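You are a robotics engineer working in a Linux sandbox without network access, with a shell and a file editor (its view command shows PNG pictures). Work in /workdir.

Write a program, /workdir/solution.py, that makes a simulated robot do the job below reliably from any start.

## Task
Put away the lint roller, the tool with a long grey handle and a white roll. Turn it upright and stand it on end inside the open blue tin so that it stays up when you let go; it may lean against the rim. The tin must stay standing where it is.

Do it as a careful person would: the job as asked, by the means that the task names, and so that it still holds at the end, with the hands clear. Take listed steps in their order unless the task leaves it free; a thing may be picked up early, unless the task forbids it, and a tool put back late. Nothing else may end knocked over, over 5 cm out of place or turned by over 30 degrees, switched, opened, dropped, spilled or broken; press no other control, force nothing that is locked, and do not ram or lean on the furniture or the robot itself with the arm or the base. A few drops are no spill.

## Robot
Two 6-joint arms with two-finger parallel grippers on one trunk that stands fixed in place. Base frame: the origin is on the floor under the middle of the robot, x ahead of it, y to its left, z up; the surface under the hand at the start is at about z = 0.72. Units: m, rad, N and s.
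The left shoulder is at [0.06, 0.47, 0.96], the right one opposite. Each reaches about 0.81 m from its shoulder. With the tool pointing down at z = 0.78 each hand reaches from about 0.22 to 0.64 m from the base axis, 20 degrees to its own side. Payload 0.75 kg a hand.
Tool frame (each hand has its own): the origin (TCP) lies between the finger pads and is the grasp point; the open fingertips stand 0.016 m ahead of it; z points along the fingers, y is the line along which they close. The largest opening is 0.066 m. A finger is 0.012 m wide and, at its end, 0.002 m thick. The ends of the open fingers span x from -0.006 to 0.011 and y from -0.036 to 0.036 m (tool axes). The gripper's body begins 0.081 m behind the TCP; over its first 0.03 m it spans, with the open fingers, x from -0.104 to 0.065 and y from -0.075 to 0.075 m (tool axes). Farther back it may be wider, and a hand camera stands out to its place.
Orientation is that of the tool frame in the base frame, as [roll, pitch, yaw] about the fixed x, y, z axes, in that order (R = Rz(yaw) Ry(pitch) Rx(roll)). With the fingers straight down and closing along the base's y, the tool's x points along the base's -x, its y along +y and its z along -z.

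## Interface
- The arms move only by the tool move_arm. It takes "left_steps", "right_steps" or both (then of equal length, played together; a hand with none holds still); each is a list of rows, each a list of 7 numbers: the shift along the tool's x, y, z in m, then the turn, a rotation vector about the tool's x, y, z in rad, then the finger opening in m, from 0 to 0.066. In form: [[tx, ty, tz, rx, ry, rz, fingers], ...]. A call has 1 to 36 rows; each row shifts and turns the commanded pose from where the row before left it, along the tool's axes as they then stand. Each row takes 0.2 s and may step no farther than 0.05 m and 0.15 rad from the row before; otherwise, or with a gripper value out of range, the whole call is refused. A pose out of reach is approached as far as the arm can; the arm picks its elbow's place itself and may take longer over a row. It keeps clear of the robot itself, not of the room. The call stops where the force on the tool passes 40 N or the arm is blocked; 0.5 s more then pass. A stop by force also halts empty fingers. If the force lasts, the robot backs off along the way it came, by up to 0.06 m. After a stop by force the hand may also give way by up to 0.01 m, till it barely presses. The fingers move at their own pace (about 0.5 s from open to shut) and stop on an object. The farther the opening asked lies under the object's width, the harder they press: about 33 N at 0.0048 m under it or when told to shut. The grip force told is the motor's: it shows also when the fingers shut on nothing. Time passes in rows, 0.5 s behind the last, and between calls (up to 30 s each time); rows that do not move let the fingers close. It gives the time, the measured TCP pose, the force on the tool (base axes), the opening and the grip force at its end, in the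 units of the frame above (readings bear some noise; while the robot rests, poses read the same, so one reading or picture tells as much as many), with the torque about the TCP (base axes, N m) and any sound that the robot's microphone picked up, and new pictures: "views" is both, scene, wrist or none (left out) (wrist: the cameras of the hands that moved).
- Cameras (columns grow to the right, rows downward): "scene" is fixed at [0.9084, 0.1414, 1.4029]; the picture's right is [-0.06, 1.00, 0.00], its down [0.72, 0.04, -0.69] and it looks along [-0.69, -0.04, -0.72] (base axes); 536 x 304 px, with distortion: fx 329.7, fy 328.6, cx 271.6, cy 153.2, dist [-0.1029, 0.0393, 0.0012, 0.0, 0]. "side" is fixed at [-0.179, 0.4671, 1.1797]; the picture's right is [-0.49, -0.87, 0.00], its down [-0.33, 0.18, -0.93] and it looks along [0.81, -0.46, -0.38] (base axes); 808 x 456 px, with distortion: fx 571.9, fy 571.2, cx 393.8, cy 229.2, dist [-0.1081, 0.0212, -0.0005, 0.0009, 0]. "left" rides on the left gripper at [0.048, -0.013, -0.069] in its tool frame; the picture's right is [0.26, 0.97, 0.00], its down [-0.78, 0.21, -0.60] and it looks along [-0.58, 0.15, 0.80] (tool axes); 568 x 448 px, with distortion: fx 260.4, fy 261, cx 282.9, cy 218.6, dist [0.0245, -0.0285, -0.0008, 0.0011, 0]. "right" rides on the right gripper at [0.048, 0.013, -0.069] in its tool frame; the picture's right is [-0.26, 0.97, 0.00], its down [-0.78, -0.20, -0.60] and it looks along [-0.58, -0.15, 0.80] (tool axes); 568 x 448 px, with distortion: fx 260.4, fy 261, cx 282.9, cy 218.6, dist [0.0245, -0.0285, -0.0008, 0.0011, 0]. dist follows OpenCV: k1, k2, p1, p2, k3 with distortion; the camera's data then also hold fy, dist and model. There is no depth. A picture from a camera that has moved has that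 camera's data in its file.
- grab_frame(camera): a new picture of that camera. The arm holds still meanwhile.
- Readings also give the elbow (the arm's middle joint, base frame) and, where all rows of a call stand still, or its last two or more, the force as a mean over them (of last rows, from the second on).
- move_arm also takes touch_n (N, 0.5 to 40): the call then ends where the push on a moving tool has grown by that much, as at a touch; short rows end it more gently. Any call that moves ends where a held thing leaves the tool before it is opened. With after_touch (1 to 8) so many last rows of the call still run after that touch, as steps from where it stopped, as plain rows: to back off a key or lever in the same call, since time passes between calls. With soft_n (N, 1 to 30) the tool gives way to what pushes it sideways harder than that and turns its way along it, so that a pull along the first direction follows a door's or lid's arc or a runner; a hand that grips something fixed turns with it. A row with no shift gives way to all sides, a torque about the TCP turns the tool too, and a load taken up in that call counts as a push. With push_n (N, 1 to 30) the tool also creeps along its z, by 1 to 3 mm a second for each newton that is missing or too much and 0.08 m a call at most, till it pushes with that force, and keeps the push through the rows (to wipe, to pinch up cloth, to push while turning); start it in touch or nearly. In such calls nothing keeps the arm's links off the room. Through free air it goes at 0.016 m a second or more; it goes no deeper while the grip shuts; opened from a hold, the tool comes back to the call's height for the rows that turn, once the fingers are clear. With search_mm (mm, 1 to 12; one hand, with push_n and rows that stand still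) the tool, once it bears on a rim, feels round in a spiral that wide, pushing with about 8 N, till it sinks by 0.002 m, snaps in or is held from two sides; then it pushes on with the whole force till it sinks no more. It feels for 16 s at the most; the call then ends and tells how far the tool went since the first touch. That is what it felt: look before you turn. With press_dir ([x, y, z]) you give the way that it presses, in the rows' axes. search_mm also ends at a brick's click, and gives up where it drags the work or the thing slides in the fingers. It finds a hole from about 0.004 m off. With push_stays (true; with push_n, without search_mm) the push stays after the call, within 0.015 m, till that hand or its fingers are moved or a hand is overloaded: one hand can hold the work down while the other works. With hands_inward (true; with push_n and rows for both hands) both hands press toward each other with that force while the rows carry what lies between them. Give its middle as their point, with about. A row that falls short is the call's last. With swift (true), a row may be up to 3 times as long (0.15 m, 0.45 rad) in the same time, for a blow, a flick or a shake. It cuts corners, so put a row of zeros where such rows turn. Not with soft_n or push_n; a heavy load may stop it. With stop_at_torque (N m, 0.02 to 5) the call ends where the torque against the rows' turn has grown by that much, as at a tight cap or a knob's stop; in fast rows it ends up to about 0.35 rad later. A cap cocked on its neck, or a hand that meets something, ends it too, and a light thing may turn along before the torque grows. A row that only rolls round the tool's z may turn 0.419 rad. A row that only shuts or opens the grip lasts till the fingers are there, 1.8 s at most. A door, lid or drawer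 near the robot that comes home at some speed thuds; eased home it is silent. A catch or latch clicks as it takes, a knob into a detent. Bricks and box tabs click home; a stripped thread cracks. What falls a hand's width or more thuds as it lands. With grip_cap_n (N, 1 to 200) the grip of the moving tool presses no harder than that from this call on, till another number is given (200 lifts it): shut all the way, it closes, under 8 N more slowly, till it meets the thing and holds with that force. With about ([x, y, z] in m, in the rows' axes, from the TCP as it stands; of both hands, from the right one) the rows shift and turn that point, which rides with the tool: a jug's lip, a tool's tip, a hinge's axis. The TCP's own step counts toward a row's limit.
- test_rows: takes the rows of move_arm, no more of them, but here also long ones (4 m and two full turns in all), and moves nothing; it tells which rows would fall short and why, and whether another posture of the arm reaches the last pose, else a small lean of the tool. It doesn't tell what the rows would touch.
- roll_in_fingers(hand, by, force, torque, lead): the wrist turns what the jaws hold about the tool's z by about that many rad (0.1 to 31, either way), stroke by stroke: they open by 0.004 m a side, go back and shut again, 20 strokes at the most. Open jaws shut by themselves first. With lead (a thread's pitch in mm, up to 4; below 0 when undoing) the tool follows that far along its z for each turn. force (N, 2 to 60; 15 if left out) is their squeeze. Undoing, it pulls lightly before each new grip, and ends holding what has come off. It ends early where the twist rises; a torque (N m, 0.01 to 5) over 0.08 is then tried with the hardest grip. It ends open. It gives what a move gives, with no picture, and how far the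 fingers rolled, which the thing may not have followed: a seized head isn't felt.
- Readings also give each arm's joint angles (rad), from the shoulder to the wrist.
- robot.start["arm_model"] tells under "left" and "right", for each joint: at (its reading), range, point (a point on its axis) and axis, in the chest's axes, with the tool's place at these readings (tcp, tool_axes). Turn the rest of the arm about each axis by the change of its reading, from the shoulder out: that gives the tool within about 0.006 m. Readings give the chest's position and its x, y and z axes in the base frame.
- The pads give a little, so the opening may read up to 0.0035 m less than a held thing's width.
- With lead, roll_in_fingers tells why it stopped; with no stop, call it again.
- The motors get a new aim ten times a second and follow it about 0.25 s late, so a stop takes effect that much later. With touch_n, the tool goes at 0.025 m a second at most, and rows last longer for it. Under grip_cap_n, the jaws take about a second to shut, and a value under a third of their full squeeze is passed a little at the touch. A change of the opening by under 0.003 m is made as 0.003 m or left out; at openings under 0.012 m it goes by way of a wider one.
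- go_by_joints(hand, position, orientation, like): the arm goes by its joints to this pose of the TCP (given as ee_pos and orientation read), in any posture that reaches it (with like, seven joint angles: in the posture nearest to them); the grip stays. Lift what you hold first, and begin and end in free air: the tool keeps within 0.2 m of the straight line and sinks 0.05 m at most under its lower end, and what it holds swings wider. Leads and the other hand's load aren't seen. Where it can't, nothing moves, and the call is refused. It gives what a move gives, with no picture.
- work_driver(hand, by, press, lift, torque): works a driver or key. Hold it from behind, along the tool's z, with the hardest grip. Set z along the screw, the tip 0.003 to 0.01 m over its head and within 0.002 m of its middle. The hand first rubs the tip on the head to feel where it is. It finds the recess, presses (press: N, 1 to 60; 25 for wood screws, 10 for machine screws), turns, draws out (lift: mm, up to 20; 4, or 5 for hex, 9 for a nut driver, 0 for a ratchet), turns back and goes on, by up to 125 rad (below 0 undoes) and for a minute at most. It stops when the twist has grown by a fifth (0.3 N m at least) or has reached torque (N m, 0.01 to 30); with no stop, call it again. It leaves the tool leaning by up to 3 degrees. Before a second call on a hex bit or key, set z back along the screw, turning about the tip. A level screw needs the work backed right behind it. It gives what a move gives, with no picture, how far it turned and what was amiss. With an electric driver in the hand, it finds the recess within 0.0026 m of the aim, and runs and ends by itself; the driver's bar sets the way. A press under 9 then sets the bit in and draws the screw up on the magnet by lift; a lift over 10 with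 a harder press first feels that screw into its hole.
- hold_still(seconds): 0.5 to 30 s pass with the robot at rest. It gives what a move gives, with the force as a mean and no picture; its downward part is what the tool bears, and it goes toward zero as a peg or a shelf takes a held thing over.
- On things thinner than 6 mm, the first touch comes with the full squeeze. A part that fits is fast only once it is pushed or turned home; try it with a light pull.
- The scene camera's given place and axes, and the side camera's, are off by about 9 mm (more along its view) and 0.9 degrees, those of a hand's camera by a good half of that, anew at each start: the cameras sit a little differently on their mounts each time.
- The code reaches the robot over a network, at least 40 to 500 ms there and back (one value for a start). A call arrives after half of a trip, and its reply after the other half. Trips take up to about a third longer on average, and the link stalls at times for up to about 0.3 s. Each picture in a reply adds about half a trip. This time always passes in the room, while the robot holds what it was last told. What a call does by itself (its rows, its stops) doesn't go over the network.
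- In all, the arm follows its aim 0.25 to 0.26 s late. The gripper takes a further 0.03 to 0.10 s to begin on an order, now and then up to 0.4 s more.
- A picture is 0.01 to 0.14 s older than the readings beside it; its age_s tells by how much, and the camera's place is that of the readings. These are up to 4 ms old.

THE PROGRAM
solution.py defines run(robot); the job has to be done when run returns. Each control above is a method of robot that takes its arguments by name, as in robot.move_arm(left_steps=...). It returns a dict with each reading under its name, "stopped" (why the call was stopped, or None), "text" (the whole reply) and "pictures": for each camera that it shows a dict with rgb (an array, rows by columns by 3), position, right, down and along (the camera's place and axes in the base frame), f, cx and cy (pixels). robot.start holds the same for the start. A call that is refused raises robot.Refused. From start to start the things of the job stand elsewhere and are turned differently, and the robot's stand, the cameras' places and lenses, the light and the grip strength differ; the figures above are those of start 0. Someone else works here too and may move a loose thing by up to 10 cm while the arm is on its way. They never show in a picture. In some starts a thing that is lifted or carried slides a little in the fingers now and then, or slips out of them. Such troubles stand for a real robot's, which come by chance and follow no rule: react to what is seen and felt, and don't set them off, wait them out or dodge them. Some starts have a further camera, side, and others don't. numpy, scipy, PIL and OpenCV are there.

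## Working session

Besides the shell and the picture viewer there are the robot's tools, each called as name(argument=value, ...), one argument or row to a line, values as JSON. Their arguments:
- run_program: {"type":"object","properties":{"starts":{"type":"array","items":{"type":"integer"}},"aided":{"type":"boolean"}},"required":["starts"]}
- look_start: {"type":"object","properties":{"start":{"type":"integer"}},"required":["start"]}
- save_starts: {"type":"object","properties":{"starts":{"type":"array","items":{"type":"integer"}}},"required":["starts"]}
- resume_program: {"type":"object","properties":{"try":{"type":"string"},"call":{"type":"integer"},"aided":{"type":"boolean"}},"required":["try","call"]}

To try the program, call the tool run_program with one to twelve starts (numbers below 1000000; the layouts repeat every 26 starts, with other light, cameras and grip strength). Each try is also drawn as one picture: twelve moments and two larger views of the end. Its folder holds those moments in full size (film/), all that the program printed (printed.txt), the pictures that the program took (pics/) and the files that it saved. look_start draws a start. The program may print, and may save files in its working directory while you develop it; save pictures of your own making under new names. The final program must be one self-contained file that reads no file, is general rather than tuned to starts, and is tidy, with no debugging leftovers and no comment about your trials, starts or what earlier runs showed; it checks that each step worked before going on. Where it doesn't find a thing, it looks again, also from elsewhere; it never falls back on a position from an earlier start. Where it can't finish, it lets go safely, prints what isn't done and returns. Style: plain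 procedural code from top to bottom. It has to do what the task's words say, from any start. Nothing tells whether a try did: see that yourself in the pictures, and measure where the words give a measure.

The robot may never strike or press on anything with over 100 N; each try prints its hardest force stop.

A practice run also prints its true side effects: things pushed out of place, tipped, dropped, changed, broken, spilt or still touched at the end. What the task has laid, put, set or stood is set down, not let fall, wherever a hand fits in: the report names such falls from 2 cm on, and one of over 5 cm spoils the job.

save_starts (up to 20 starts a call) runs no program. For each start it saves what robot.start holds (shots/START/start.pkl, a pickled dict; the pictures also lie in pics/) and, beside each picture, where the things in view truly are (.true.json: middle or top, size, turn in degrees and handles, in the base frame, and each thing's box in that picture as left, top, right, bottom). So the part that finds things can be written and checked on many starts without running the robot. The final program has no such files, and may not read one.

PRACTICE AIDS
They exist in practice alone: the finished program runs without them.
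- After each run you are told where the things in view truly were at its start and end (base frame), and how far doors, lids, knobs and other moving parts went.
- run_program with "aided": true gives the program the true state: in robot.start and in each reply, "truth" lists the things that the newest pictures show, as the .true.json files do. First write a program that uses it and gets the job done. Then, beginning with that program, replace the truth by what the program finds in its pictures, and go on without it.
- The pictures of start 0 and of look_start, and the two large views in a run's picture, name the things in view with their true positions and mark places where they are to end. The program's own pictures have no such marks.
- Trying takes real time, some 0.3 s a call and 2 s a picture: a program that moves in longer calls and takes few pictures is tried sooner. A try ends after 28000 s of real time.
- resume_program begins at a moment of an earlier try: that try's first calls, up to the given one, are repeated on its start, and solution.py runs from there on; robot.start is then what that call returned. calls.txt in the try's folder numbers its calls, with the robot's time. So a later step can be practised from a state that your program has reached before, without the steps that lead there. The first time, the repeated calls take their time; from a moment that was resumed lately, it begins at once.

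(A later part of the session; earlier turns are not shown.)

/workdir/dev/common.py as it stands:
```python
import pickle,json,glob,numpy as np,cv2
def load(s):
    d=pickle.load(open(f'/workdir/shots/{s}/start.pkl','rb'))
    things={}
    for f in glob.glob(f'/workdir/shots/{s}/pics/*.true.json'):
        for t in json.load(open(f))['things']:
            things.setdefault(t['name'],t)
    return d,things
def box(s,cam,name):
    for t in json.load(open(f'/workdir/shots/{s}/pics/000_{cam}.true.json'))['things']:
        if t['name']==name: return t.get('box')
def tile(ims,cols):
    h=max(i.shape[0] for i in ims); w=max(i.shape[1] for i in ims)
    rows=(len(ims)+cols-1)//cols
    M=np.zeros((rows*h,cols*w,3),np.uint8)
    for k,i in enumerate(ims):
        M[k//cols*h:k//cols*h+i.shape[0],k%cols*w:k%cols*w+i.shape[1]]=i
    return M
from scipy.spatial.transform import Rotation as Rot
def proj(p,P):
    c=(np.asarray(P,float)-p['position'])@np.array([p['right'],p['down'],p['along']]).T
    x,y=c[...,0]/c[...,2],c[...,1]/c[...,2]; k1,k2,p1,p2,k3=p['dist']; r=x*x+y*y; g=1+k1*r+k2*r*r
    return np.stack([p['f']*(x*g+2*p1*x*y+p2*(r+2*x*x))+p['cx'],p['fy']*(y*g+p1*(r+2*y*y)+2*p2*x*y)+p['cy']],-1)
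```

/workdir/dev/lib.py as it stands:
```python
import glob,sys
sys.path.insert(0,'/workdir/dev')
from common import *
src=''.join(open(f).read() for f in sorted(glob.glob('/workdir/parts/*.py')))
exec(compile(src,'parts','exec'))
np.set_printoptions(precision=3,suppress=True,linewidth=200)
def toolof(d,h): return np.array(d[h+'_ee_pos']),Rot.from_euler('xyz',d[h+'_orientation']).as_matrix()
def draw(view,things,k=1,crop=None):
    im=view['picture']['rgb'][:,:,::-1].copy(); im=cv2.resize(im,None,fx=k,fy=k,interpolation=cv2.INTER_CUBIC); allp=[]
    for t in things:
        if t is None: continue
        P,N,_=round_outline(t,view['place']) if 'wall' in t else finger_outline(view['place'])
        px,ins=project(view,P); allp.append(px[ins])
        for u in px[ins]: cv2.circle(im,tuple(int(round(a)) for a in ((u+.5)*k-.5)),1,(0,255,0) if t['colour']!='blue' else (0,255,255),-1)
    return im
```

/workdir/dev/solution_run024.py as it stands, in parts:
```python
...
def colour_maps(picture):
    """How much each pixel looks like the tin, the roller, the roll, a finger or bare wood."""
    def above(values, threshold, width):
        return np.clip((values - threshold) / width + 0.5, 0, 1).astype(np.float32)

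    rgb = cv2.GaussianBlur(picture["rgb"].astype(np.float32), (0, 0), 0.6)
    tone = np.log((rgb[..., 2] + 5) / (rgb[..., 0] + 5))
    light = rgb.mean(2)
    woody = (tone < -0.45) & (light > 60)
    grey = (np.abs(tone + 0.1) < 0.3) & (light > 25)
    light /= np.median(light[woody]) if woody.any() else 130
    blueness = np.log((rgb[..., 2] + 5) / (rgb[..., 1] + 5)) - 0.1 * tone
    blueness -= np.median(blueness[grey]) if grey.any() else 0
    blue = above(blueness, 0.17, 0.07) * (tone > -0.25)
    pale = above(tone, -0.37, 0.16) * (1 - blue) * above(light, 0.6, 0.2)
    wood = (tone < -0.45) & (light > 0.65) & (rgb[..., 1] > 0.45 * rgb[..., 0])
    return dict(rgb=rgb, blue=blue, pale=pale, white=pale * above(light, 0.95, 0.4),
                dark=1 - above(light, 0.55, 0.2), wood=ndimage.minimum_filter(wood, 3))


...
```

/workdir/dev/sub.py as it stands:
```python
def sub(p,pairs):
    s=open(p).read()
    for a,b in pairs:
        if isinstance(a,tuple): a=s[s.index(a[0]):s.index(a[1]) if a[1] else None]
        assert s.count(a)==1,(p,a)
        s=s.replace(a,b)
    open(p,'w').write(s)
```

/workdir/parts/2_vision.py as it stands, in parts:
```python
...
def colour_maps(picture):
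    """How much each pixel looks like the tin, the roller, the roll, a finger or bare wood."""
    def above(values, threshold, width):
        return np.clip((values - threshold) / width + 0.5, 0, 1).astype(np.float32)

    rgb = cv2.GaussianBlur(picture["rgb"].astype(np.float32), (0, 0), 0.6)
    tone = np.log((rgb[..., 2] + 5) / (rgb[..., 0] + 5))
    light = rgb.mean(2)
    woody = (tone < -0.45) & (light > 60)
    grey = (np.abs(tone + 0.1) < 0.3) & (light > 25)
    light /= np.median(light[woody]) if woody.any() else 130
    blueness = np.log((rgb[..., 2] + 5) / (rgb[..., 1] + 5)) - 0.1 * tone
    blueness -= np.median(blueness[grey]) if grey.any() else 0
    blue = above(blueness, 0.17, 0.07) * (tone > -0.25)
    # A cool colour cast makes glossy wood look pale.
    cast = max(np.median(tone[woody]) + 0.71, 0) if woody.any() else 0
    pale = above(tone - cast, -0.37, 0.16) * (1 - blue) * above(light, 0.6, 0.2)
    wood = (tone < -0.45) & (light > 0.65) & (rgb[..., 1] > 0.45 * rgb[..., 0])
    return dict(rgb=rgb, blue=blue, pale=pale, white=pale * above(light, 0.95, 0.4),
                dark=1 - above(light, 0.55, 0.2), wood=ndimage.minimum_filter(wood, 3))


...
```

```bash
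cd /workdir && sed -n 800,1110p solution.py
```

```text
def travel(state, hand, target, pace):
    """Go to a posture; True on arrival.

    A stretched arm is drawn in by the shoulder first and then by the elbow: pulling against each
    other, their friction would read as a force that stops the arm.
    """
    now, postures = joints_read(state["reading"], hand), [target]
    if now[2] < min(STRAIGHT_ELBOW, target[2]) and target[1] < now[1] + 0.002:
        if target[2] > SLACK_ELBOW:
            postures.insert(0, now + (target - now) * (SLACK_ELBOW - now[2]) / (target[2] - now[2]))
        bend = postures[0][2] - now[2] + 0.003
        postures.insert(0, postures[0] + [0, -0.01, -bend, 0, bend + 0.01, 0])
    return all(turn_joints(state, hand, np.clip(posture, JOINTS_LOW, JOINTS_HIGH), pace) for posture in postures)


def shift(state, hand, offset):
    """Move the tool gently by offset."""
    tcp, axes = tool_read(state["reading"], hand)
    twist = joints_read(state["reading"], hand)[5]
    return travel(state, hand, within_reach(hand, tcp + offset, axes, twist), GENTLE)


def rest(state, hand, swing):
    """Bring the hand to its resting place; True once it is there."""
    posture = resting_posture(hand, swing)
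    return (np.abs(posture - joints_read(state["reading"], hand)).max() < 0.1
            or any(travel(state, hand, posture, BRISK) for _ in range(4)))


def set_fingers(state, hand, opening):
    if opening != state["opening"][hand]:
        state["opening"][hand] = opening
        play(state, hand, [state["aim"][hand]] * 4)


def holding(state, hand):
    return state["opening"][hand] == 0 and state["reading"][hand + "_finger_gap"] > 0.012


# ---------------------------------------------------------------- looking

def calibrate(state, hand, picture):
    """Find how the hand's camera sits on its mount, once a picture shows the open fingers clearly."""
    if hand not in state["mount"] and state["reading"][hand + "_finger_gap"] > OPEN - 0.001:
        error = mount_error(picture, tool_read(state["reading"], hand))
        if error is not None:
            state["mount"][hand] = error


def take_views(state, hands):
    """New views from these hands' cameras, followed by those of the fixed cameras."""
    state["reading"] = state["robot"].hold_still(seconds=0.5)
    views = []
    for camera in [*hands, *state["fixed"]]:
        picture = state["robot"].grab_frame(camera=camera)["pictures"][camera]
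        if camera in SIDE:
            calibrate(state, camera, picture)
            mount = state["mount"].get(camera, np.zeros(6))
            views.append(hand_view(picture, tool_read(state["reading"], camera), mount))
        else:
            views.append(fixed_view(picture))
    return views


def stands_in(roller, tin):
    """Whether the roller is upright, with the top of its roll down inside the tin's mouth."""
    axis = roller["axes"][:, 2]
    x, y, z = roller["place"] + ROLL_SPAN[1] * axis - tin["place"]
    return np.hypot(x, y) < TIN_RADIUS - 0.015 and z < ROLL_SPAN[1] + 0.02 and axis[2] > 0.85


def survey(state):
    """The views, the tin and the roller, lying or standing in the tin; looks from elsewhere for what is missing."""
    for swing in (REST_SWING, REST_SWING + 0.35, REST_SWING - 0.35, REST_SWING):
        for hand in SIDE:
            rest(state, hand, swing)
        views = take_views(state, SIDE)
        found_tin = search_tin(views)
        fitted, tin, roller = fit_found(views, [found_tin, search_lying_roller(views)])
        if tin and roller and roller["seen"].sum() >= 130:
            return fitted, tin, roller
        views, tin = fit_found(views, [found_tin])
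        if not tin:
            continue
        standing = [as_placed(tin, views), as_placed(search_standing_roller(views, tin), views)]
        views, tin, roller = fit_found(views, standing)
        if tin and roller and roller["seen"].max() >= 42 and stands_in(roller, tin):
            return views, tin, roller
    return views, tin, None


def see_lying(state, hand, roller):
    """The roller under the hand, and the error of the tool's read pose; None if that camera does not show it."""
    views = take_views(state, [hand])
    tin = search_tin(views)
    views, _, roller = best_roller([fit_found(views, [tin, found])
                                    for found in (search_roller_near(views, roller), search_lying_roller(views))])
    return (roller, views[0]["moved"]) if roller and roller["seen"][0] >= 25 else (None, None)


def see_held(state, hand, grip, enough=60):
    """The tin, and the grip on the roller as it is now, errors of the read pose included.

    Both are None unless two views show the roller, with enough points of its outline between them.
    """
    views = take_views(state, [OTHER[hand]])
    views, tin = fit_found(views, [search_tin(views)])
    if not tin:
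        return None, None
    tcp, axes = tool = tool_read(state["reading"], hand)
    rollers = [roller_model(*held_pose(tool, grip), FREE_DOUBT),
               search_held_roller(views, tool, grip, swivel=1.5, drift=0.008),
               search_held_roller(views, tool, grip, swivel=0.3, drift=0.04)]
    views, tin, roller = best_roller([fit_found(views, [as_placed(tin, views), as_placed(roller, views)])
                                      for roller in rollers])
    second, best = np.sort(roller["seen"])[-2:] if tin and roller else (0, 0)
    if second < 15 or second + best < enough:
        return None, None
    return tin, ((roller["place"] - tcp) @ axes, roller["axes"][:, 2] @ axes)


# ---------------------------------------------------------------- the job

def grasp_posture(plan, roller, error, above):
    """The posture so far above the planned grasp, allowing for the error of the tool's read pose."""
    (tcp, axes), toward = lying_pose(plan["grip"], roller["place"], roller["axes"][:, 2], plan["sideways"])
    return within_reach(plan["hand"], tcp - above * toward - error[:3], turn(-error[3:]) @ axes, plan["twist"])


def displacement(roller, earlier):
    return np.linalg.norm(roller_balls(roller["place"], roller["axes"][:, 2])
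                          - roller_balls(earlier["place"], earlier["axes"][:, 2]), axis=1).max()


def take_roller(state, room, plan):
    """Come down on the roller step by step, looking each time, and shut the fingers; True if they hold it."""
    hand, roller, error, height_errors = plan["hand"], plan["roller"], np.zeros(6), []
    over = waypoint(room, hand, grasp_posture(plan, roller, error, HOVER), joints_read(state["reading"], hand))
    if not travel(state, hand, over, BRISK):
        return False
    # A tilted hand can go the last bit only once its lower finger has come in.
    steps = [HOVER, 0.028, 0.002 + 0.01 * abs(np.tan(plan["sideways"]))]
    for _ in range(9):
        pace = STEADY if steps[0] == HOVER else GENTLE
        if not travel(state, hand, grasp_posture(plan, roller, error, steps[0]), pace):
            return False
        earlier = roller
        roller, error = see_lying(state, hand, earlier)
        if not roller or displacement(roller, earlier) > 0.025:
            print("The roller is not where it was; looking for it again.")
            return False
        height_errors.append(error[2])
        error[2] = np.mean(height_errors)
        tcp, axes, _ = arm_pose(hand, grasp_posture(plan, roller, error, steps[0]))
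        along, aside, deeper = np.abs((tcp - tool_read(state["reading"], hand)[0]) @ axes)
        if max(0.6 * along, aside, deeper) < 0.004 + 0.15 * steps[0]:
            steps.pop(0)
            set_fingers(state, hand, plan["opening"] if steps else plan["width"] + 0.008)
        if not steps:
            travel(state, hand, grasp_posture(plan, roller, error, 0), GENTLE)
            set_fingers(state, hand, 0)
            return holding(state, hand) and state["reading"][hand + "_finger_gap"] < plan["width"] + 0.009
    return False


def lift_roller(state, hand, grip):
    """Raise the hand till the roller is seen to hang free; gives the grip as it is then."""
    for _ in range(3):
        if not shift(state, hand, 0.06 * UP):
            break
        grip = see_held(state, hand, grip)[1] or grip
        if held_pose(tool_read(state["reading"], hand), grip)[0][2] > TABLE_Z + ROLL_RADIUS + 0.015:
            break
    return grip


def carry(state, room, hand, grip, posture):
    """Bring the held roller to a posture by a clear way; True if it arrives in the fingers."""
    over = waypoint(room, hand, joints_read(state["reading"], hand), posture, grip)
    return travel(state, hand, over, STEADY) and travel(state, hand, posture, STEADY) and holding(state, hand)


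def lay_down(state, room, plan, grip):
    """Lay the held roller where it can be taken well, else where it lay: the roll first, then the handle."""
    hand, end, axis = plan["hand"], plan["roller"]["place"], plan["roller"]["axes"][:, 2]
    back = dict(cost=1000, end=end, pose=lying_pose(plan["grip"], end, axis, plan["sideways"])[0])
    laying = cheapest([best_laying(room, hand, plan["grip"], laying_places(room)), back])
    end, (lowest, axes) = laying["end"], laying["pose"]
    along, twist = axes @ plan["grip"][1], joints_for(hand, lowest, axes)[5]
    if not carry(state, room, hand, grip, within_reach(hand, end + HOVER * UP - axes @ grip[0], axes, twist)):
        return
    for above, share in ((0.025, 1), (0, 0.95), (0, 0.65), (0, 0.35), (-0.002, 0)):
        if share > 0.9:
            grip = see_held(state, hand, grip)[1] or grip
        axis, hinge = axes @ grip[1], np.cross(along, UP)
        pitch = np.arctan2(axis[2], axis @ along)
        lever = ROLL_RADIUS * UP - turn(-pitch * hinge) @ axes @ grip[0]
        tcp = end + (above - ROLL_RADIUS) * UP + turn(share * max(pitch, 0) * hinge) @ lever
        tcp[2] = max(tcp[2], lowest[2])
        if not holding(state, hand) or not travel(state, hand, within_reach(hand, tcp, axes, twist), GENTLE):
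            break
    if above <= 0:
        set_fingers(state, hand, plan["opening"])


def let_go_safely(state, room, plan, grip):
    """Lay the roller down if it is still held; failing that, lower it on to the table where it is."""
    hand = plan["hand"]
    for _ in range(3):
        if holding(state, hand):
            rest(state, OTHER[hand], REST_SWING)
            lay_down(state, room, plan, grip)
    if holding(state, hand):
        balls = roller_balls(*held_pose(tool_read(state["reading"], hand), grip))
        shift(state, hand, (TABLE_Z - (balls[:, 2] - balls[:, 3]).min()) * UP)


def standing_posture(room, hand, grip, height, lean):
    return joints_for(hand, *standing_pose(hand, grip, room["foot"], height, lean))


def stand_in_tin(state, room, hand, grip):
    """Turn the held roller upright over the tin, lower it by what the cameras show, and let it go on the floor."""
    cost, lean = standing_cost(room, hand, grip)
    over = raised(hand, standing_posture(room, hand, grip, CARRY_HEIGHT, lean), 0)
    if cost > HOPELESS or not carry(state, room, hand, grip, over):
        return grip
    distances, height, landings = itertools.cycle((0.25, 0.2, 0.3)), CARRY_HEIGHT, 0
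    travel(state, OTHER[hand], watching_posture(OTHER[hand], room["foot"], next(distances)), BRISK)
    for _ in range(16):
        tin, seen = see_held(state, hand, grip, 90 if height > TIN_HEIGHT else 60)
        if not holding(state, hand):
            return grip
        if tin:
            room["foot"], grip = tin["place"], seen
        elif height > TIN_HEIGHT:
            travel(state, OTHER[hand], watching_posture(OTHER[hand], room["foot"], next(distances)), BRISK)
            continue
        end, axis = held_pose(tool_read(state["reading"], hand), grip)
        height = end[2] - room["foot"][2]
        if height > TIN_HEIGHT:
            cost, lean = standing_cost(room, hand, grip, lean)
            if cost > HOPELESS:
                return grip
        wanted = held_pose(standing_pose(hand, grip, room["foot"], height, lean), grip)
        miss = np.abs(roller_balls(end, axis) - roller_balls(*wanted))[:3, :2].max()
        if miss < 0.025 and height < TIN_FLOOR + 0.007 * (1 + min(landings, 2)) and landings:
            set_fingers(state, hand, OPEN)
            room["top"] = ROLLER_LENGTH
            return grip
        if height > TIN_HEIGHT + 0.01:
            height = ENTRY_HEIGHT if miss > 0.006 or height > ENTRY_HEIGHT + 0.015 else height - 0.05
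        elif miss < 0.025 and landings < 4:
            height = max(height - 0.05 * (miss < 0.01), TIN_FLOOR - 0.001)
            landings += height < TIN_FLOOR
        else:
            shift(state, hand, (CARRY_HEIGHT - height) * UP)
            height, landings = CARRY_HEIGHT, 0
            continue
        travel(state, hand, standing_posture(room, hand, grip, height, lean), GENTLE)
    shift(state, hand, (CARRY_HEIGHT - height) * UP)
    return grip


def withdraw(state, room, hand):
    """Draw the open hand back along its fingers, then up and away to its resting place."""
    for _ in range(2):
        if shift(state, hand, -0.09 * tool_read(state["reading"], hand)[1][:, 2]):
            break
    state["opening"][hand] = OPEN
    over = waypoint(room, hand, joints_read(state["reading"], hand), resting_posture(hand, REST_SWING))
    travel(state, hand, over, STEADY)
    rest(state, hand, REST_SWING)


def run(robot):
    start = robot.start
    state = dict(robot=robot, reading=start, mount={}, stops=0, opening={hand: OPEN for hand in SIDE},
                 aim={hand: joints_read(start, hand) for hand in SIDE},
                 fixed=[camera for camera in start["pictures"] if camera not in SIDE])
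    for hand in SIDE:
        calibrate(state, hand, start["pictures"][hand])
    plans = []
    while True:
        if not all([rest(state, hand, REST_SWING) for hand in SIDE]):
            print("Not done: an arm cannot be drawn back.")
            return
        views, tin, roller = survey(state)
        if not tin or not roller:
            print("Not done: I cannot find the", "lint roller." if tin else "blue tin.")
            return
        if stands_in(roller, tin):
            print("The lint roller stands in the tin.")
            return
        if len(plans) == MOST_ATTEMPTS:
            print("Not done: the lint roller is still not in the tin.")
            return
        room = room_map(views, roller, tin, min(state["stops"], 3))
        plan = make_plan(room, roller, [plan for plan in plans if displacement(roller, plan["roller"]) < 0.025])
        if plan["cost"] == np.inf:
            print("Not done: the lint roller or the tin is out of reach.")
            return
        plans.append(plan)
        hand, grip = plan["hand"], plan["grip"]
        if take_roller(state, room, plan):
            grip = lift_roller(state, hand, grip)
            if holding(state, hand) and plan["direct"]:
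                grip = stand_in_tin(state, room, hand, grip)
            let_go_safely(state, room, plan, grip)
        set_fingers(state, hand, state["opening"][hand] or plan["opening"])
        withdraw(state, room, hand)
```

```bash
cd /workdir && cat dev/t_replay.py | head -60; cat dev/t_pics.py | head -50; cat dev/story.py | head -60; ls runs | tail -30; cat mk.sh
```

```text
# usage: t_replay.py [noside] runs...
from lib import *
from replay import *
import re,lib,os
def nums(s): return np.array([float(x) for x in re.findall(r'-?\d+\.?\d*(?:e-?\d+)?',s)])
_b=best_roller
def br(f):
    global B; B=_b(f); return B
lib.best_roller=br
noside='noside' in sys.argv; verbose='v' in sys.argv
for name in [a.rstrip('/').split('/')[-1] for a in sys.argv[1:] if 'start' in a]:
    L=load_run(name); st=None; grip=None; worst={}
    for l in open('../runs/%s/trace.txt'%name):
        w=l.replace('np.float64','').split()
        if w[0]=='plan':
            if 'shape' not in l: continue
            hand='left' if 'left' in l else 'right'
            if "'grip'" in l: G=nums(l[l.index("'grip'"):]); grip=(G[:3],G[3:6])
            else:
                sh=nums(l[l.index('shape'):]); grip=planned_grip(sh[0],sh[1]/57.3,sh[2],np.radians(sh[3]),.025)
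        if len(w)<3 or w[2] not in('survey','lying','held'): continue
        i=int(w[0][1:]); j=i
        while L[j][0]!='hold_still': j-=1
        m=st['mount'] if st else None
        st=state_at(globals(),L,j)
        if m: st['mount']=m
        if noside: st['fixed']=['scene']
        T=truth_at(L,i); tc=np.array(T['lint roller']['centre']); tt=np.array(T['pegs tin']['centre'])-[0,0,.055]
        try:
            if w[2]=='survey': v,tin,rol=survey(st); ok=tin and rol
            elif w[2]=='lying':
                ax=-heading(np.radians(T['lint roller']['yaw'])); ok=see_lying(st,hand,roller_model(tc-0.1085*ax,ax,LYING_DOUBT))[0]; v,tin,rol=B
                if 'None' in w[4]: continue
            else:
                ok,g=see_held(st,hand,grip); grip=g or grip; v,tin,rol=B
        except (AssertionError,KeyError) as e: ok=None; rol=tin=None
        if not ok: print(name,w[0],w[2],'FAIL',tin and tin['seen'],rol and rol['seen']); continue
        if not tin: continue
        e=1000*(rol['place']+.1085*rol['axes'][:,2]-tin['place']-tc+tt)
        key=w[2]+('U' if rol['axes'][2,2]>.8 else ''); worst[key]=max(worst.get(key,0),round(float(np.abs(e).max())))
        if verbose or np.abs(e).max()>(7 if key[-1]=='U' else 14) or key=='surveyU' and not stands_in(rol,tin): print(name,w[0],key,np.round(e),tin['seen'],rol['seen'],np.round(v[0]['moved']*[1e3,1e3,1e3,57,57,57],1))
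    print(name,worst)
import sys, json, pickle, glob, os
sys.path.insert(0,'/workdir'); sys.dont_write_bytecode=True
from solution import *
import solution as S
from PIL import Image
np.set_printoptions(suppress=True,linewidth=200,precision=1)
run_dir, n = sys.argv[1], sys.argv[2]
start=pickle.load(open(f'/workdir/shots/{n}/start.pkl','rb'))
def pic(f):
    p={k:(np.array(v) if isinstance(v,list) else v) for k,v in json.load(open(f[:-3]+'json')).items()}
    p['rgb']=np.array(Image.open(f).convert('RGB')); return p
rel={}; mount={}
for h in SIDE:
    t=tool_read(start,h); p=start['pictures'][h]
    rel[h]=((p['position']-t[0])@t[1], t[1].T@camera_axes(p))
def tool_of(p,h):
    A=camera_axes(p)@rel[h][1].T
    return p['position']-A@rel[h][0],A
for h in SIDE:
    p=pic(f'{run_dir}/pics/000_{h}.png'); mount[h]=mount_error(p,tool_of(p,h)); print(h,None if mount[h] is None else mount[h]*[1e3,1e3,1e3,57,57,57])
fs=sorted(glob.glob(run_dir+'/pics/*.png'))[4:]
groups=[];g=[]
for f in fs:
    g.append(f)
    if 'side' in f: groups.append(g); g=[]
def views_of(g):
    V=[]
    for f in g:
        c=f.split('_')[-1][:-4]; p=pic(f)
        V.append(hand_view(p,tool_of(p,c),mount[c] if mount[c] is not None else np.zeros(6)) if c in SIDE else fixed_view(p))
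    return V
if __name__=='__main__':
  plans=[]
  for g in groups:
    V=views_of(g); name=os.path.basename(g[0])
    if len(g)==4:
        V,tin,roller=fit_found(V,[search_tin(V),search_lying_roller(V)])
        if not roller: break
        room=room_map(V,roller,tin,0); plan=make_plan(room,roller,[p for p in plans if displacement(roller,p["roller"])<.025]); plans.append(plan); he=[]
        print(name,'survey',roller['place']*1e3,roller['seen'],plan['hand'],plan['shape'],plan['sideways'],plan['cost'])
    elif plan['hand'] in name:
        tin=search_tin(V)
        F=[fit_found(V,[tin,f]) for f in (search_roller_near(V,roller),search_lying_roller(V))]
        print("     ",[f[2] and (f[2]["seen"],f[2]["place"]*1e3) for f in F])
        V2,t,roller=best_roller(F); e=V2[0]['moved'].copy(); he.append(e[2]); e[2]=np.mean(he)
        tcp,axes,_=arm_pose(plan['hand'],grasp_posture(plan,roller,e,0.002+0.01*abs(np.tan(plan['sideways']))))
        tool=tool_of(V[0]['picture'],plan['hand'])
        print(name,'tcp',tool[0]*1e3,'end',roller['place']*1e3,roller['seen'],'tin',t and t['place']*1e3,'err',V2[0]['moved']*[1e3,1e3,1e3,57,57,57],'miss',(tcp-tool[0])@axes*1e3, 'j',joints_for(plan['hand'],*tool)*57.3,'to',grasp_posture(plan,roller,e,0.002)*57.3)
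# reconstruct what happened in an untraced run from its pictures
import sys, json, pickle, glob, os
sys.path.insert(0,'/workdir'); sys.dont_write_bytecode=True
from solution import *
from PIL import Image, ImageDraw
np.set_printoptions(suppress=True,linewidth=200,precision=3)
start=pickle.load(open('/workdir/shots/47/start.pkl','rb'))
def pic(f):
    j=f[:-3]+'json'
    if not os.path.exists(j): j=os.path.dirname(f)+'/000_'+f.split('_')[-1][:-3]+'json'
    p={k:(np.array(v) if isinstance(v,list) else v) for k,v in json.load(open(j)).items()}
    p['rgb']=np.array(Image.open(f).convert('RGB')); return p
rel={}
for h in SIDE:
    t=tool_read(start,h); p=start['pictures'][h]
    rel[h]=((p['position']-t[0])@t[1], t[1].T@camera_axes(p))
def tool_of(p,h):
    A=camera_axes(p)@rel[h][1].T
    return p['position']-A@rel[h][0],A
for d in sys.argv[1:]:
    print('==',d)
    groups=[];g=[]
    for f in sorted(glob.glob(d+'/pics/*.png'))[4:]:
        g.append(f)
        if 'side' in f: groups.append(g); g=[]
    s=''
    for g in groups:
        if len(g)==4:
            V=[]
            for f in g:
                c=f.split('_')[-1][:-4]; p=pic(f)
                V.append(hand_view(p,tool_of(p,c),np.zeros(6)) if c in SIDE else fixed_view(p))
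            V,tin,r=fit_found(V,[search_tin(V),search_lying_roller(V)])
            ok=r and r['seen'].sum()>130
            print('  ',s); s=''
            print('  ',os.path.basename(g[0])[:3],'survey tin',tin and tin['place'][:2],'roller',(r['place']+.1085*r['axes'][:,2])[:2] if ok else 'not lying', round(np.degrees(np.arctan2(*(-r['axes'][1::-1,2])))) if ok else '')
        else: s+=os.path.basename(g[0])[:5]+' '
019_start2019
019_start2023
019_start2026
020_start52
020_start53
020_start54
020_start55
020_start56
020_start57
020_start58
020_start59
020_start60
020_start61
020_start62
020_start63
021_start62
022_start62
023_start62
024_start64
024_start65
024_start66
024_start67
024_start68
024_start69
024_start70
024_start71
024_start72
024_start73
024_start77
024_start88
#!/bin/bash
cd /workdir
if [ "$1" = final ]; then cat parts/*.py > solution.py; else cat parts/*.py dev/trace.py > solution.py; fi
python -m py_compile solution.py && rm -rf __pycache__
```

```bash
cd /workdir && cat > dev/t_cast.py <<'EOF'
import glob, numpy as np, cv2, collections
from PIL import Image
res=collections.defaultdict(list)
for d in sorted(glob.glob('runs/0[12][0469]_start*')):
    for cam in ('left','right','scene','side'):
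        fs=sorted(glob.glob(f'{d}/pics/*_{cam}.png'))
        v=[]
        for f in fs[::max(1,len(fs)//4)]:
            rgb=cv2.GaussianBlur(np.array(Image.open(f).convert('RGB')).astype(np.float32),(0,0),.6)
            tone=np.log((rgb[...,2]+5)/(rgb[...,0]+5)); w=(tone<-.45)&(rgb.mean(2)>60)
            if w.any(): v.append(np.median(tone[w]))
        if v: res[cam].append((round(float(np.max(v)),3),d[5:]))
for c in res:
    a=np.array([x for x,_ in res[c]])
    print(c,len(a),np.percentile(a,[0,10,50,90,100]).round(3),sorted(res[c])[-6:])
EOF
python dev/t_cast.py
```

```text
left 64 [-0.877 -0.81  -0.708 -0.625 -0.573] [(-0.6, '016_start51'), (-0.595, '019_start2007'), (-0.585, '010_start18'), (-0.581, '016_start50'), (-0.58, '010_start9'), (-0.573, '024_start71')]
right 64 [-0.798 -0.734 -0.671 -0.604 -0.585] [(-0.602, '024_start68'), (-0.601, '024_start72'), (-0.598, '010_start19'), (-0.597, '024_start64'), (-0.596, '019_start2011'), (-0.585, '020_start61')]
scene 64 [-0.948 -0.844 -0.766 -0.713 -0.668] [(-0.709, '010_start20'), (-0.709, '020_start61'), (-0.708, '019_start2007'), (-0.7, '019_start2012'), (-0.679, '024_start70'), (-0.668, '010_start18')]
side 64 [-0.931 -0.846 -0.774 -0.693 -0.67 ] [(-0.688, '024_start69'), (-0.686, '016_start42'), (-0.681, '016_start51'), (-0.679, '024_start68'), (-0.673, '014_start1015'), (-0.67, '019_start2005')]
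```

```bash
cd /workdir && cat dev/lib.py | head -20; ls runs/*/trace.txt | wc -l; ls runs/*/trace.txt | tail -40 | tr '\n' ' '; nproc; cat dev/t_pics2.py | head -30
```

```text
import glob,sys
sys.path.insert(0,'/workdir/dev')
from common import *
src=''.join(open(f).read() for f in sorted(glob.glob('/workdir/parts/*.py')))
exec(compile(src,'parts','exec'))
np.set_printoptions(precision=3,suppress=True,linewidth=200)
def toolof(d,h): return np.array(d[h+'_ee_pos']),Rot.from_euler('xyz',d[h+'_orientation']).as_matrix()
def draw(view,things,k=1,crop=None):
    im=view['picture']['rgb'][:,:,::-1].copy(); im=cv2.resize(im,None,fx=k,fy=k,interpolation=cv2.INTER_CUBIC); allp=[]
    for t in things:
        if t is None: continue
        P,N,_=round_outline(t,view['place']) if 'wall' in t else finger_outline(view['place'])
        px,ins=project(view,P); allp.append(px[ins])
        for u in px[ins]: cv2.circle(im,tuple(int(round(a)) for a in ((u+.5)*k-.5)),1,(0,255,0) if t['colour']!='blue' else (0,255,255),-1)
    return im
77
runs/011_start32/trace.txt runs/011_start34/trace.txt runs/011_start36/trace.txt runs/011_start38/trace.txt runs/012_start31/trace.txt runs/012_start5/trace.txt runs/013_start1010/trace.txt runs/013_start1015/trace.txt runs/013_start1023/trace.txt runs/013_start1024/trace.txt runs/013_start1026/trace.txt runs/013_start1027/trace.txt runs/013_start1031/trace.txt runs/013_start1033/trace.txt runs/013_start1035/trace.txt runs/013_start1039/trace.txt runs/013_start31/trace.txt runs/013_start36/trace.txt runs/014_start1015/trace.txt runs/014_start1023/trace.txt runs/014_start14/trace.txt runs/014_start30/trace.txt runs/015_start1015/trace.txt runs/015_start1023/trace.txt runs/015_start1026/trace.txt runs/015_start1031/trace.txt runs/015_start1035/trace.txt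 runs/015_start28/trace.txt runs/019_start2002/trace.txt runs/019_start2003/trace.txt runs/019_start2004/trace.txt runs/019_start2005/trace.txt runs/019_start2006/trace.txt runs/019_start2007/trace.txt runs/019_start2011/trace.txt runs/019_start2012/trace.txt runs/019_start2014/trace.txt runs/019_start2019/trace.txt runs/019_start2023/trace.txt runs/019_start2026/trace.txt 2
import sys; sys.path.insert(0,'/workdir/dev')
from t_pics import *
ims=[]
V=views_of(groups[0]); V,tin,roller=fit_found(V,[search_tin(V),search_lying_roller(V)])
for g in groups[1:5]:
    V=views_of(g); tin=search_tin(V)
    N=search_roller_near(V,roller); print(N[1])
    F=[fit_found(V,[tin,f]) for f in (N,search_lying_roller(V))]
    print([f[2] and (f[2]['seen'],f[2]['place']*1e3,f[0][0]['moved']*1e3) for f in F])
    V2,t,roller=best_roller(F)
    v=V2[0]; im=np.ascontiguousarray(v['picture']['rgb']).copy(); im=cv2.resize(im,None,fx=1.5,fy=1.5)
    P,Nn,fl=round_outline(roller,v['place']); px,ok=project(v,P); ok&=~hidden_by(roller,P,v['place'])
    for u in px[ok]: cv2.circle(im,tuple(int(a) for a in (u+.5)*1.5),2,(255,0,0),-1)
    print('eye station',(v['place']-roller['place'])@roller['axes'][:,2])
    ims.append(im)
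Image.fromarray(np.vstack([np.hstack(ims[:2]),np.hstack(ims[2:])])).save('/workdir/dev/o47.png')
```

```bash
cd /workdir && python - <<'EOF'
import sys; sys.path.insert(0,'dev'); sys.dont_write_bytecode=True
from sub import sub
sub('parts/2_vision.py',[('''    # A cool colour cast makes glossy wood look pale.
    cast = max(np.median(tone[woody]) + 0.71, 0) if woody.any() else 0
    pale = above(tone - cast, -0.37''','''    pale = above(tone, -0.37''')])
EOF
./mk.sh final; md5sum solution.py dev/solution_run024.py
```

```text
79ec905e4f9307d95d92a5e9b7228d47  solution.py
79ec905e4f9307d95d92a5e9b7228d47  dev/solution_run024.py
```

run_program(
  starts=[74,75,76,78,79,80,81,82,83,84,85,86],
)

```text
start 74: the program ran to its end; ended at 146 s after 84 calls; force stops 0; side effects: none; picture: runs/025_start74/film.png
truly, at the start (base frame, m): lint roller middle [0.53, 0.095, 0.746], turned -150.0 degrees; tin pegs top [0.451, -0.064, 0.724], turned -99.0 degrees; pegs tin middle [0.451, -0.064, 0.775], turned -99.0 degrees; radio tuning knob middle [0.436, 0.376, 0.776], turned to 0.0 degrees (shut 0.0, open 270.0); radio volume knob middle [0.437, 0.422, 0.776], turned to 0.0 degrees (shut 0.0, open 270.0); radio middle [0.489, 0.473, 0.816], turned -91.0 degrees
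truly, at the end (base frame, m): lint roller middle [0.453, -0.066, 0.832], turned 143.0 degrees; tin pegs top [0.451, -0.064, 0.724], turned -99.0 degrees; radio tuning knob middle [0.436, 0.376, 0.776], turned to 0.0 degrees (shut 0.0, open 270.0); radio volume knob middle [0.437, 0.422, 0.776], turned to 0.0 degrees (shut 0.0, open 270.0)
truly, parts that move: radio tuning knob turns from 0 (shut) to 270 (open) degrees: 0 at the start, 0 to 0 on the way, 0 at the end; radio volume knob turns from 0 (shut) to 270 (open) degrees: 0 at the start, 0 to 0 on the way, 0 at the end; hand vacuum power button slides from 0 (shut) to 2 (open) mm: -0 at the start, -0 to -0 on the way, -0 at the end
The roller is not where it was; looking for it again.
The lint roller stands in the tin.

start 75: the program ran to its end; ended at 127 s after 83 calls; force stops 0; side effects: none; picture: runs/025_start75/film.png
truly, at the start (base frame, m): lint roller middle [0.419, 0.063, 0.746], turned -99.0 degrees; tin pegs top [0.553, 0.011, 0.724], turned -28.0 degrees; pegs tin middle [0.553, 0.011, 0.775], turned -28.0 degrees; radio tuning knob middle [0.454, 0.39, 0.776], turned to 0.0 degrees (shut 0.0, open 270.0); radio volume knob middle [0.456, 0.437, 0.776], turned to 0.0 degrees (shut 0.0, open 270.0); radio middle [0.509, 0.487, 0.816], turned -93.0 degrees
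truly, at the end (base frame, m): lint roller middle [0.549, 0.01, 0.832], turned 134.0 degrees; tin pegs top [0.553, 0.011, 0.724], turned -28.0 degrees; radio tuning knob middle [0.454, 0.39, 0.776], turned to 0.0 degrees (shut 0.0, open 270.0)
truly, parts that move: radio tuning knob turns from 0 (shut) to 270 (open) degrees: 0 at the start, 0 to 0 on the way, 0 at the end; radio volume knob turns from 0 (shut) to 270 (open) degrees: 0 at the start, 0 to 0 on the way, 0 at the end; hand vacuum power button slides from 0 (shut) to 2 (open) mm: -0 at the start, -0 to -0 on the way, -0 at the end
The roller is not where it was; looking for it again.
The lint roller stands in the tin.

start 76: the program ran to its end; ended at 164 s after 90 calls; force stops 0; side effects: none; picture: runs/025_start76/film.png
truly, at the start (base frame, m): lint roller middle [0.529, 0.142, 0.746], turned -43.0 degrees; tin pegs top [0.45, -0.067, 0.724], turned 66.0 degrees; pegs tin middle [0.45, -0.067, 0.775], turned 66.0 degrees; radio tuning knob middle [0.589, 0.356, 0.776], turned to 0.0 degrees (shut 0.0, open 270.0); hand vacuum power button middle [0.633, -0.435, 0.872], slid to -0.0 (shut 0.0, open 0.002); radio volume knob middle [0.59, 0.403, 0.776], turned to 0.0 degrees (shut 0.0, open 270.0)
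truly, at the end (base frame, m): lint roller middle [0.45, -0.065, 0.832], turned 71.0 degrees; tin pegs top [0.45, -0.067, 0.724], turned 66.0 degrees
truly, parts that move: radio tuning knob turns from 0 (shut) to 270 (open) degrees: 0 at the start, 0 to 0 on the way, 0 at the end; hand vacuum power button slides from 0 (shut) to 2 (open) mm: -0 at the start, -0 to -0 on the way, -0 at the end; radio volume knob turns from 0 (shut) to 270 (open) degrees: 0 at the start, 0 to 0 on the way, 0 at the end
The roller is not where it was; looking for it again.
The lint roller stands in the tin.

start 78: the program ran to its end; ended at 237 s after 132 calls; force stops 0; side effects: none; picture: runs/025_start78/film.png
truly, at the start (base frame, m): lint roller middle [0.454, 0.186, 0.746], turned -178.0 degrees; tin pegs top [0.563, 0.044, 0.724], turned 173.0 degrees; radio tuning knob middle [0.466, 0.442, 0.776], turned to 0.0 degrees (shut 0.0, open 270.0); radio volume knob middle [0.461, 0.489, 0.776], turned to 0.0 degrees (shut 0.0, open 270.0); radio middle [0.507, 0.546, 0.816], turned -84.0 degrees; pegs tin middle [0.563, 0.044, 0.775], turned 173.0 degrees
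truly, at the end (base frame, m): lint roller middle [0.563, 0.042, 0.832], turned -173.0 degrees
truly, parts that move: radio tuning knob turns from 0 (shut) to 270 (open) degrees: 0 at the start, 0 to 0 on the way, 0 at the end; radio volume knob turns from 0 (shut) to 270 (open) degrees: 0 at the start, 0 to 0 on the way, 0 at the end
The roller is not where it was; looking for it again.
The lint roller stands in the tin.

start 79: the program ran to its end; ended at 130 s after 70 calls; force stops 0; side effects: none; picture: runs/025_start79/film.png
truly, at the start (base frame, m): lint roller middle [0.435, 0.211, 0.746], turned -34.0 degrees; pegs tin middle [0.573, -0.023, 0.775], turned -115.0 degrees; radio volume knob middle [0.455, 0.491, 0.776], turned to 0.0 degrees (shut 0.0, open 270.0); radio middle [0.501, 0.548, 0.816], turned -84.0 degrees; hand vacuum power button middle [0.648, -0.372, 0.872], slid to -0.0 (shut 0.0, open 0.002); hand vacuum middle [0.64, -0.292, 0.796], turned -84.0 degrees
truly, at the end (base frame, m): lint roller middle [0.572, -0.024, 0.832], turned 140.0 degrees; radio tuning knob middle [0.46, 0.444, 0.776], turned to 0.0 degrees (shut 0.0, open 270.0)
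truly, parts that move: radio volume knob turns from 0 (shut) to 270 (open) degrees: 0 at the start, 0 to 0 on the way, 0 at the end; hand vacuum power button slides from 0 (shut) to 2 (open) mm: -0 at the start, -0 to -0 on the way, -0 at the end; radio tuning knob turns from 0 (shut) to 270 (open) degrees: 0 at the start, 0 to 0 on the way, 0 at the end
The lint roller stands in the tin.

start 80: the program ran to its end; ended at 119 s after 84 calls; force stops 0; side effects: none; picture: runs/025_start80/film.png
truly, at the start (base frame, m): lint roller middle [0.462, 0.329, 0.746], turned -90.0 degrees; tin pegs top [0.426, -0.065, 0.724], turned 4.0 degrees; radio tuning knob middle [0.537, 0.439, 0.776], turned to 0.0 degrees (shut 0.0, open 270.0); pegs tin middle [0.426, -0.065, 0.775], turned 4.0 degrees; radio volume knob middle [0.536, 0.485, 0.776], turned to 0.0 degrees (shut 0.0, open 270.0); radio middle [0.587, 0.538, 0.816], turned -89.0 degrees
truly, at the end (base frame, m): lint roller middle [0.426, -0.064, 0.832], turned 58.0 degrees; tin pegs top [0.426, -0.065, 0.724], turned 4.0 degrees
truly, parts that move: radio tuning knob turns from 0 (shut) to 270 (open) degrees: 0 at the start, 0 to 0 on the way, 0 at the end; radio volume knob turns from 0 (shut) to 270 (open) degrees: 0 at the start, 0 to 0 on the way, 0 at the end; hand vacuum power button slides from 0 (shut) to 2 (open) mm: -0 at the start, -0 to -0 on the way, -0 at the end
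The roller is not where it was; looking for it again.
The lint roller stands in the tin.

start 81: the program ran to its end; ended at 130 s after 76 calls; force stops 0; side effects: none; picture: runs/025_start81/film.png
truly, at the start (base frame, m): lint roller middle [0.561, 0.057, 0.746], turned 4.0 degrees; tin pegs top [0.392, -0.046, 0.724], turned 83.0 degrees; pegs tin middle [0.392, -0.046, 0.775], turned 83.0 degrees; radio tuning knob middle [0.436, 0.341, 0.776], turned to 0.0 degrees (shut 0.0, open 270.0); radio volume knob middle [0.435, 0.388, 0.776], turned to 0.0 degrees (shut 0.0, open 270.0); radio middle [0.485, 0.441, 0.816], turned -88.0 degrees
truly, at the end (base frame, m): lint roller middle [0.39, -0.045, 0.832], turned 107.0 degrees; tin pegs top [0.392, -0.046, 0.724], turned 83.0 degrees; radio volume knob middle [0.435, 0.388, 0.776], turned to 0.0 degrees (shut 0.0, open 270.0); radio tuning knob middle [0.436, 0.341, 0.776], turned to 0.0 degrees (shut 0.0, open 270.0); radio middle [0.485, 0.441, 0.816], turned -88.0 degrees
truly, parts that move: radio tuning knob turns from 0 (shut) to 270 (open) degrees: 0 at the start, 0 to 0 on the way, 0 at the end; radio volume knob turns from 0 (shut) to 270 (open) degrees: 0 at the start, 0 to 0 on the way, 0 at the end
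The lint roller stands in the tin.

start 82: the program ran to its end; ended at 112 s after 69 calls; force stops 0; side effects: none; picture: runs/025_start82/film.png
truly, at the start (base frame, m): lint roller middle [0.524, 0.254, 0.746], turned 98.0 degrees; tin pegs top [0.4, -0.005, 0.724], turned 87.0 degrees; pegs tin middle [0.4, -0.005, 0.775], turned 87.0 degrees; radio tuning knob middle [0.458, 0.488, 0.776], turned to 0.0 degrees (shut 0.0, open 270.0); radio volume knob middle [0.456, 0.535, 0.776], turned to 0.0 degrees (shut 0.0, open 270.0); radio middle [0.504, 0.59, 0.816], turned -87.0 degrees
truly, at the end (base frame, m): lint roller middle [0.4, -0.006, 0.832], turned 113.0 degrees; tin pegs top [0.4, -0.005, 0.724], turned 87.0 degrees
truly, parts that move: radio tuning knob turns from 0 (shut) to 270 (open) degrees: 0 at the start, 0 to 0 on the way, 0 at the end; radio volume knob turns from 0 (shut) to 270 (open) degrees: 0 at the start, 0 to 0 on the way, 0 at the end; hand vacuum power button slides from 0 (shut) to 2 (open) mm: -0 at the start, -0 to -0 on the way, -0 at the end
The lint roller stands in the tin.

start 83: the program ran to its end; ended at 130 s after 75 calls; force stops 0; side effects: none; picture: runs/025_start83/film.png
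truly, at the start (base frame, m): lint roller middle [0.449, 0.244, 0.746], turned 34.0 degrees; tin pegs top [0.484, 0.084, 0.724], turned -76.0 degrees; pegs tin middle [0.484, 0.084, 0.775], turned -76.0 degrees; radio tuning knob middle [0.46, 0.459, 0.776], turned to 0.0 degrees (shut 0.0, open 270.0); radio volume knob middle [0.457, 0.506, 0.776], turned to 0.0 degrees (shut 0.0, open 270.0); radio middle [0.504, 0.561, 0.816], turned -86.0 degrees; hand vacuum middle [0.642, -0.28, 0.796], turned -86.0 degrees
truly, at the end (base frame, m): lint roller middle [0.48, 0.083, 0.832], turned 122.0 degrees; tin pegs top [0.484, 0.084, 0.724], turned -76.0 degrees
truly, parts that move: radio tuning knob turns from 0 (shut) to 270 (open) degrees: 0 at the start, 0 to 0 on the way, 0 at the end; radio volume knob turns from 0 (shut) to 270 (open) degrees: 0 at the start, 0 to 0 on the way, 0 at the end; hand vacuum power button slides from 0 (shut) to 2 (open) mm: -0 at the start, -0 to -0 on the way, -0 at the end
The lint roller stands in the tin.

start 84: the program ran to its end; ended at 101 s after 60 calls; force stops 0; side effects: none; picture: runs/025_start84/film.png
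truly, at the start (base frame, m): lint roller middle [0.49, 0.184, 0.746], turned 167.0 degrees; tin pegs top [0.545, 0.008, 0.724], turned 85.0 degrees; radio tuning knob middle [0.582, 0.348, 0.776], turned to 0.0 degrees (shut 0.0, open 270.0); radio volume knob middle [0.586, 0.394, 0.776], turned to 0.0 degrees (shut 0.0, open 270.0); radio middle [0.641, 0.442, 0.816], turned -94.0 degrees; pegs tin middle [0.545, 0.008, 0.775], turned 85.0 degrees
truly, at the end (base frame, m): lint roller middle [0.741, -0.205, 0.746], turned 85.0 degrees; tin pegs top [0.543, 0.012, 0.724], turned 86.0 degrees
truly, parts that move: radio tuning knob turns from 0 (shut) to 270 (open) degrees: 0 at the start, 0 to 0 on the way, 0 at the end; radio volume knob turns from 0 (shut) to 270 (open) degrees: 0 at the start, 0 to 0 on the way, 0 at the end
The roller is not where it was; looking for it again.
Not done: the lint roller or the tin is out of reach.

start 85: the program ran to its end; ended at 103 s after 76 calls; force stops 0; side effects: none; picture: runs/025_start85/film.png
truly, at the start (base frame, m): lint roller middle [0.539, 0.179, 0.746], turned 118.0 degrees; tin pegs top [0.459, -0.075, 0.724], turned -106.0 degrees; pegs tin middle [0.459, -0.075, 0.775], turned -106.0 degrees; radio tuning knob middle [0.498, 0.446, 0.776], turned to 0.0 degrees (shut 0.0, open 270.0); radio volume knob middle [0.493, 0.493, 0.776], turned to 0.0 degrees (shut 0.0, open 270.0)
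truly, at the end (base frame, m): lint roller middle [0.463, -0.076, 0.832], turned 129.0 degrees; tin pegs top [0.459, -0.075, 0.724], turned -106.0 degrees
truly, parts that move: radio tuning knob turns from 0 (shut) to 270 (open) degrees: 0 at the start, 0 to 0 on the way, 0 at the end; radio volume knob turns from 0 (shut) to 270 (open) degrees: 0 at the start, 0 to 0 on the way, 0 at the end; hand vacuum power button slides from 0 (shut) to 2 (open) mm: -0 at the start, -0 to -0 on the way, -0 at the end
The lint roller stands in the tin.

start 86: the program ran to its end; ended at 138 s after 70 calls; force stops 0; side effects: none; picture: runs/025_start86/film.png
truly, at the start (base frame, m): lint roller middle [0.599, 0.217, 0.746], turned -109.0 degrees; tin pegs top [0.403, -0.015, 0.724], turned -19.0 degrees; pegs tin middle [0.403, -0.015, 0.775], turned -19.0 degrees; radio tuning knob middle [0.538, 0.405, 0.776], turned to 0.0 degrees (shut 0.0, open 270.0); radio volume knob middle [0.538, 0.452, 0.776], turned to 0.0 degrees (shut 0.0, open 270.0); hand vacuum power button middle [0.593, -0.39, 0.872], slid to -0.0 (shut 0.0, open 0.002); radio middle [0.589, 0.504, 0.816], turned -90.0 degrees; hand vacuum middle [0.592, -0.31, 0.796], turned -90.0 degrees
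truly, at the end (base frame, m): lint roller middle [0.403, -0.018, 0.832], turned 131.0 degrees; tin pegs top [0.403, -0.015, 0.724], turned -19.0 degrees
truly, parts that move: radio tuning knob turns from 0 (shut) to 270 (open) degrees: 0 at the start, 0 to 0 on the way, 0 at the end; radio volume knob turns from 0 (shut) to 270 (open) degrees: 0 at the start, 0 to 0 on the way, 0 at the end; hand vacuum power button slides from 0 (shut) to 2 (open) mm: -0 at the start, -0 to -0 on the way, -0 at the end
The lint roller stands in the tin.
```

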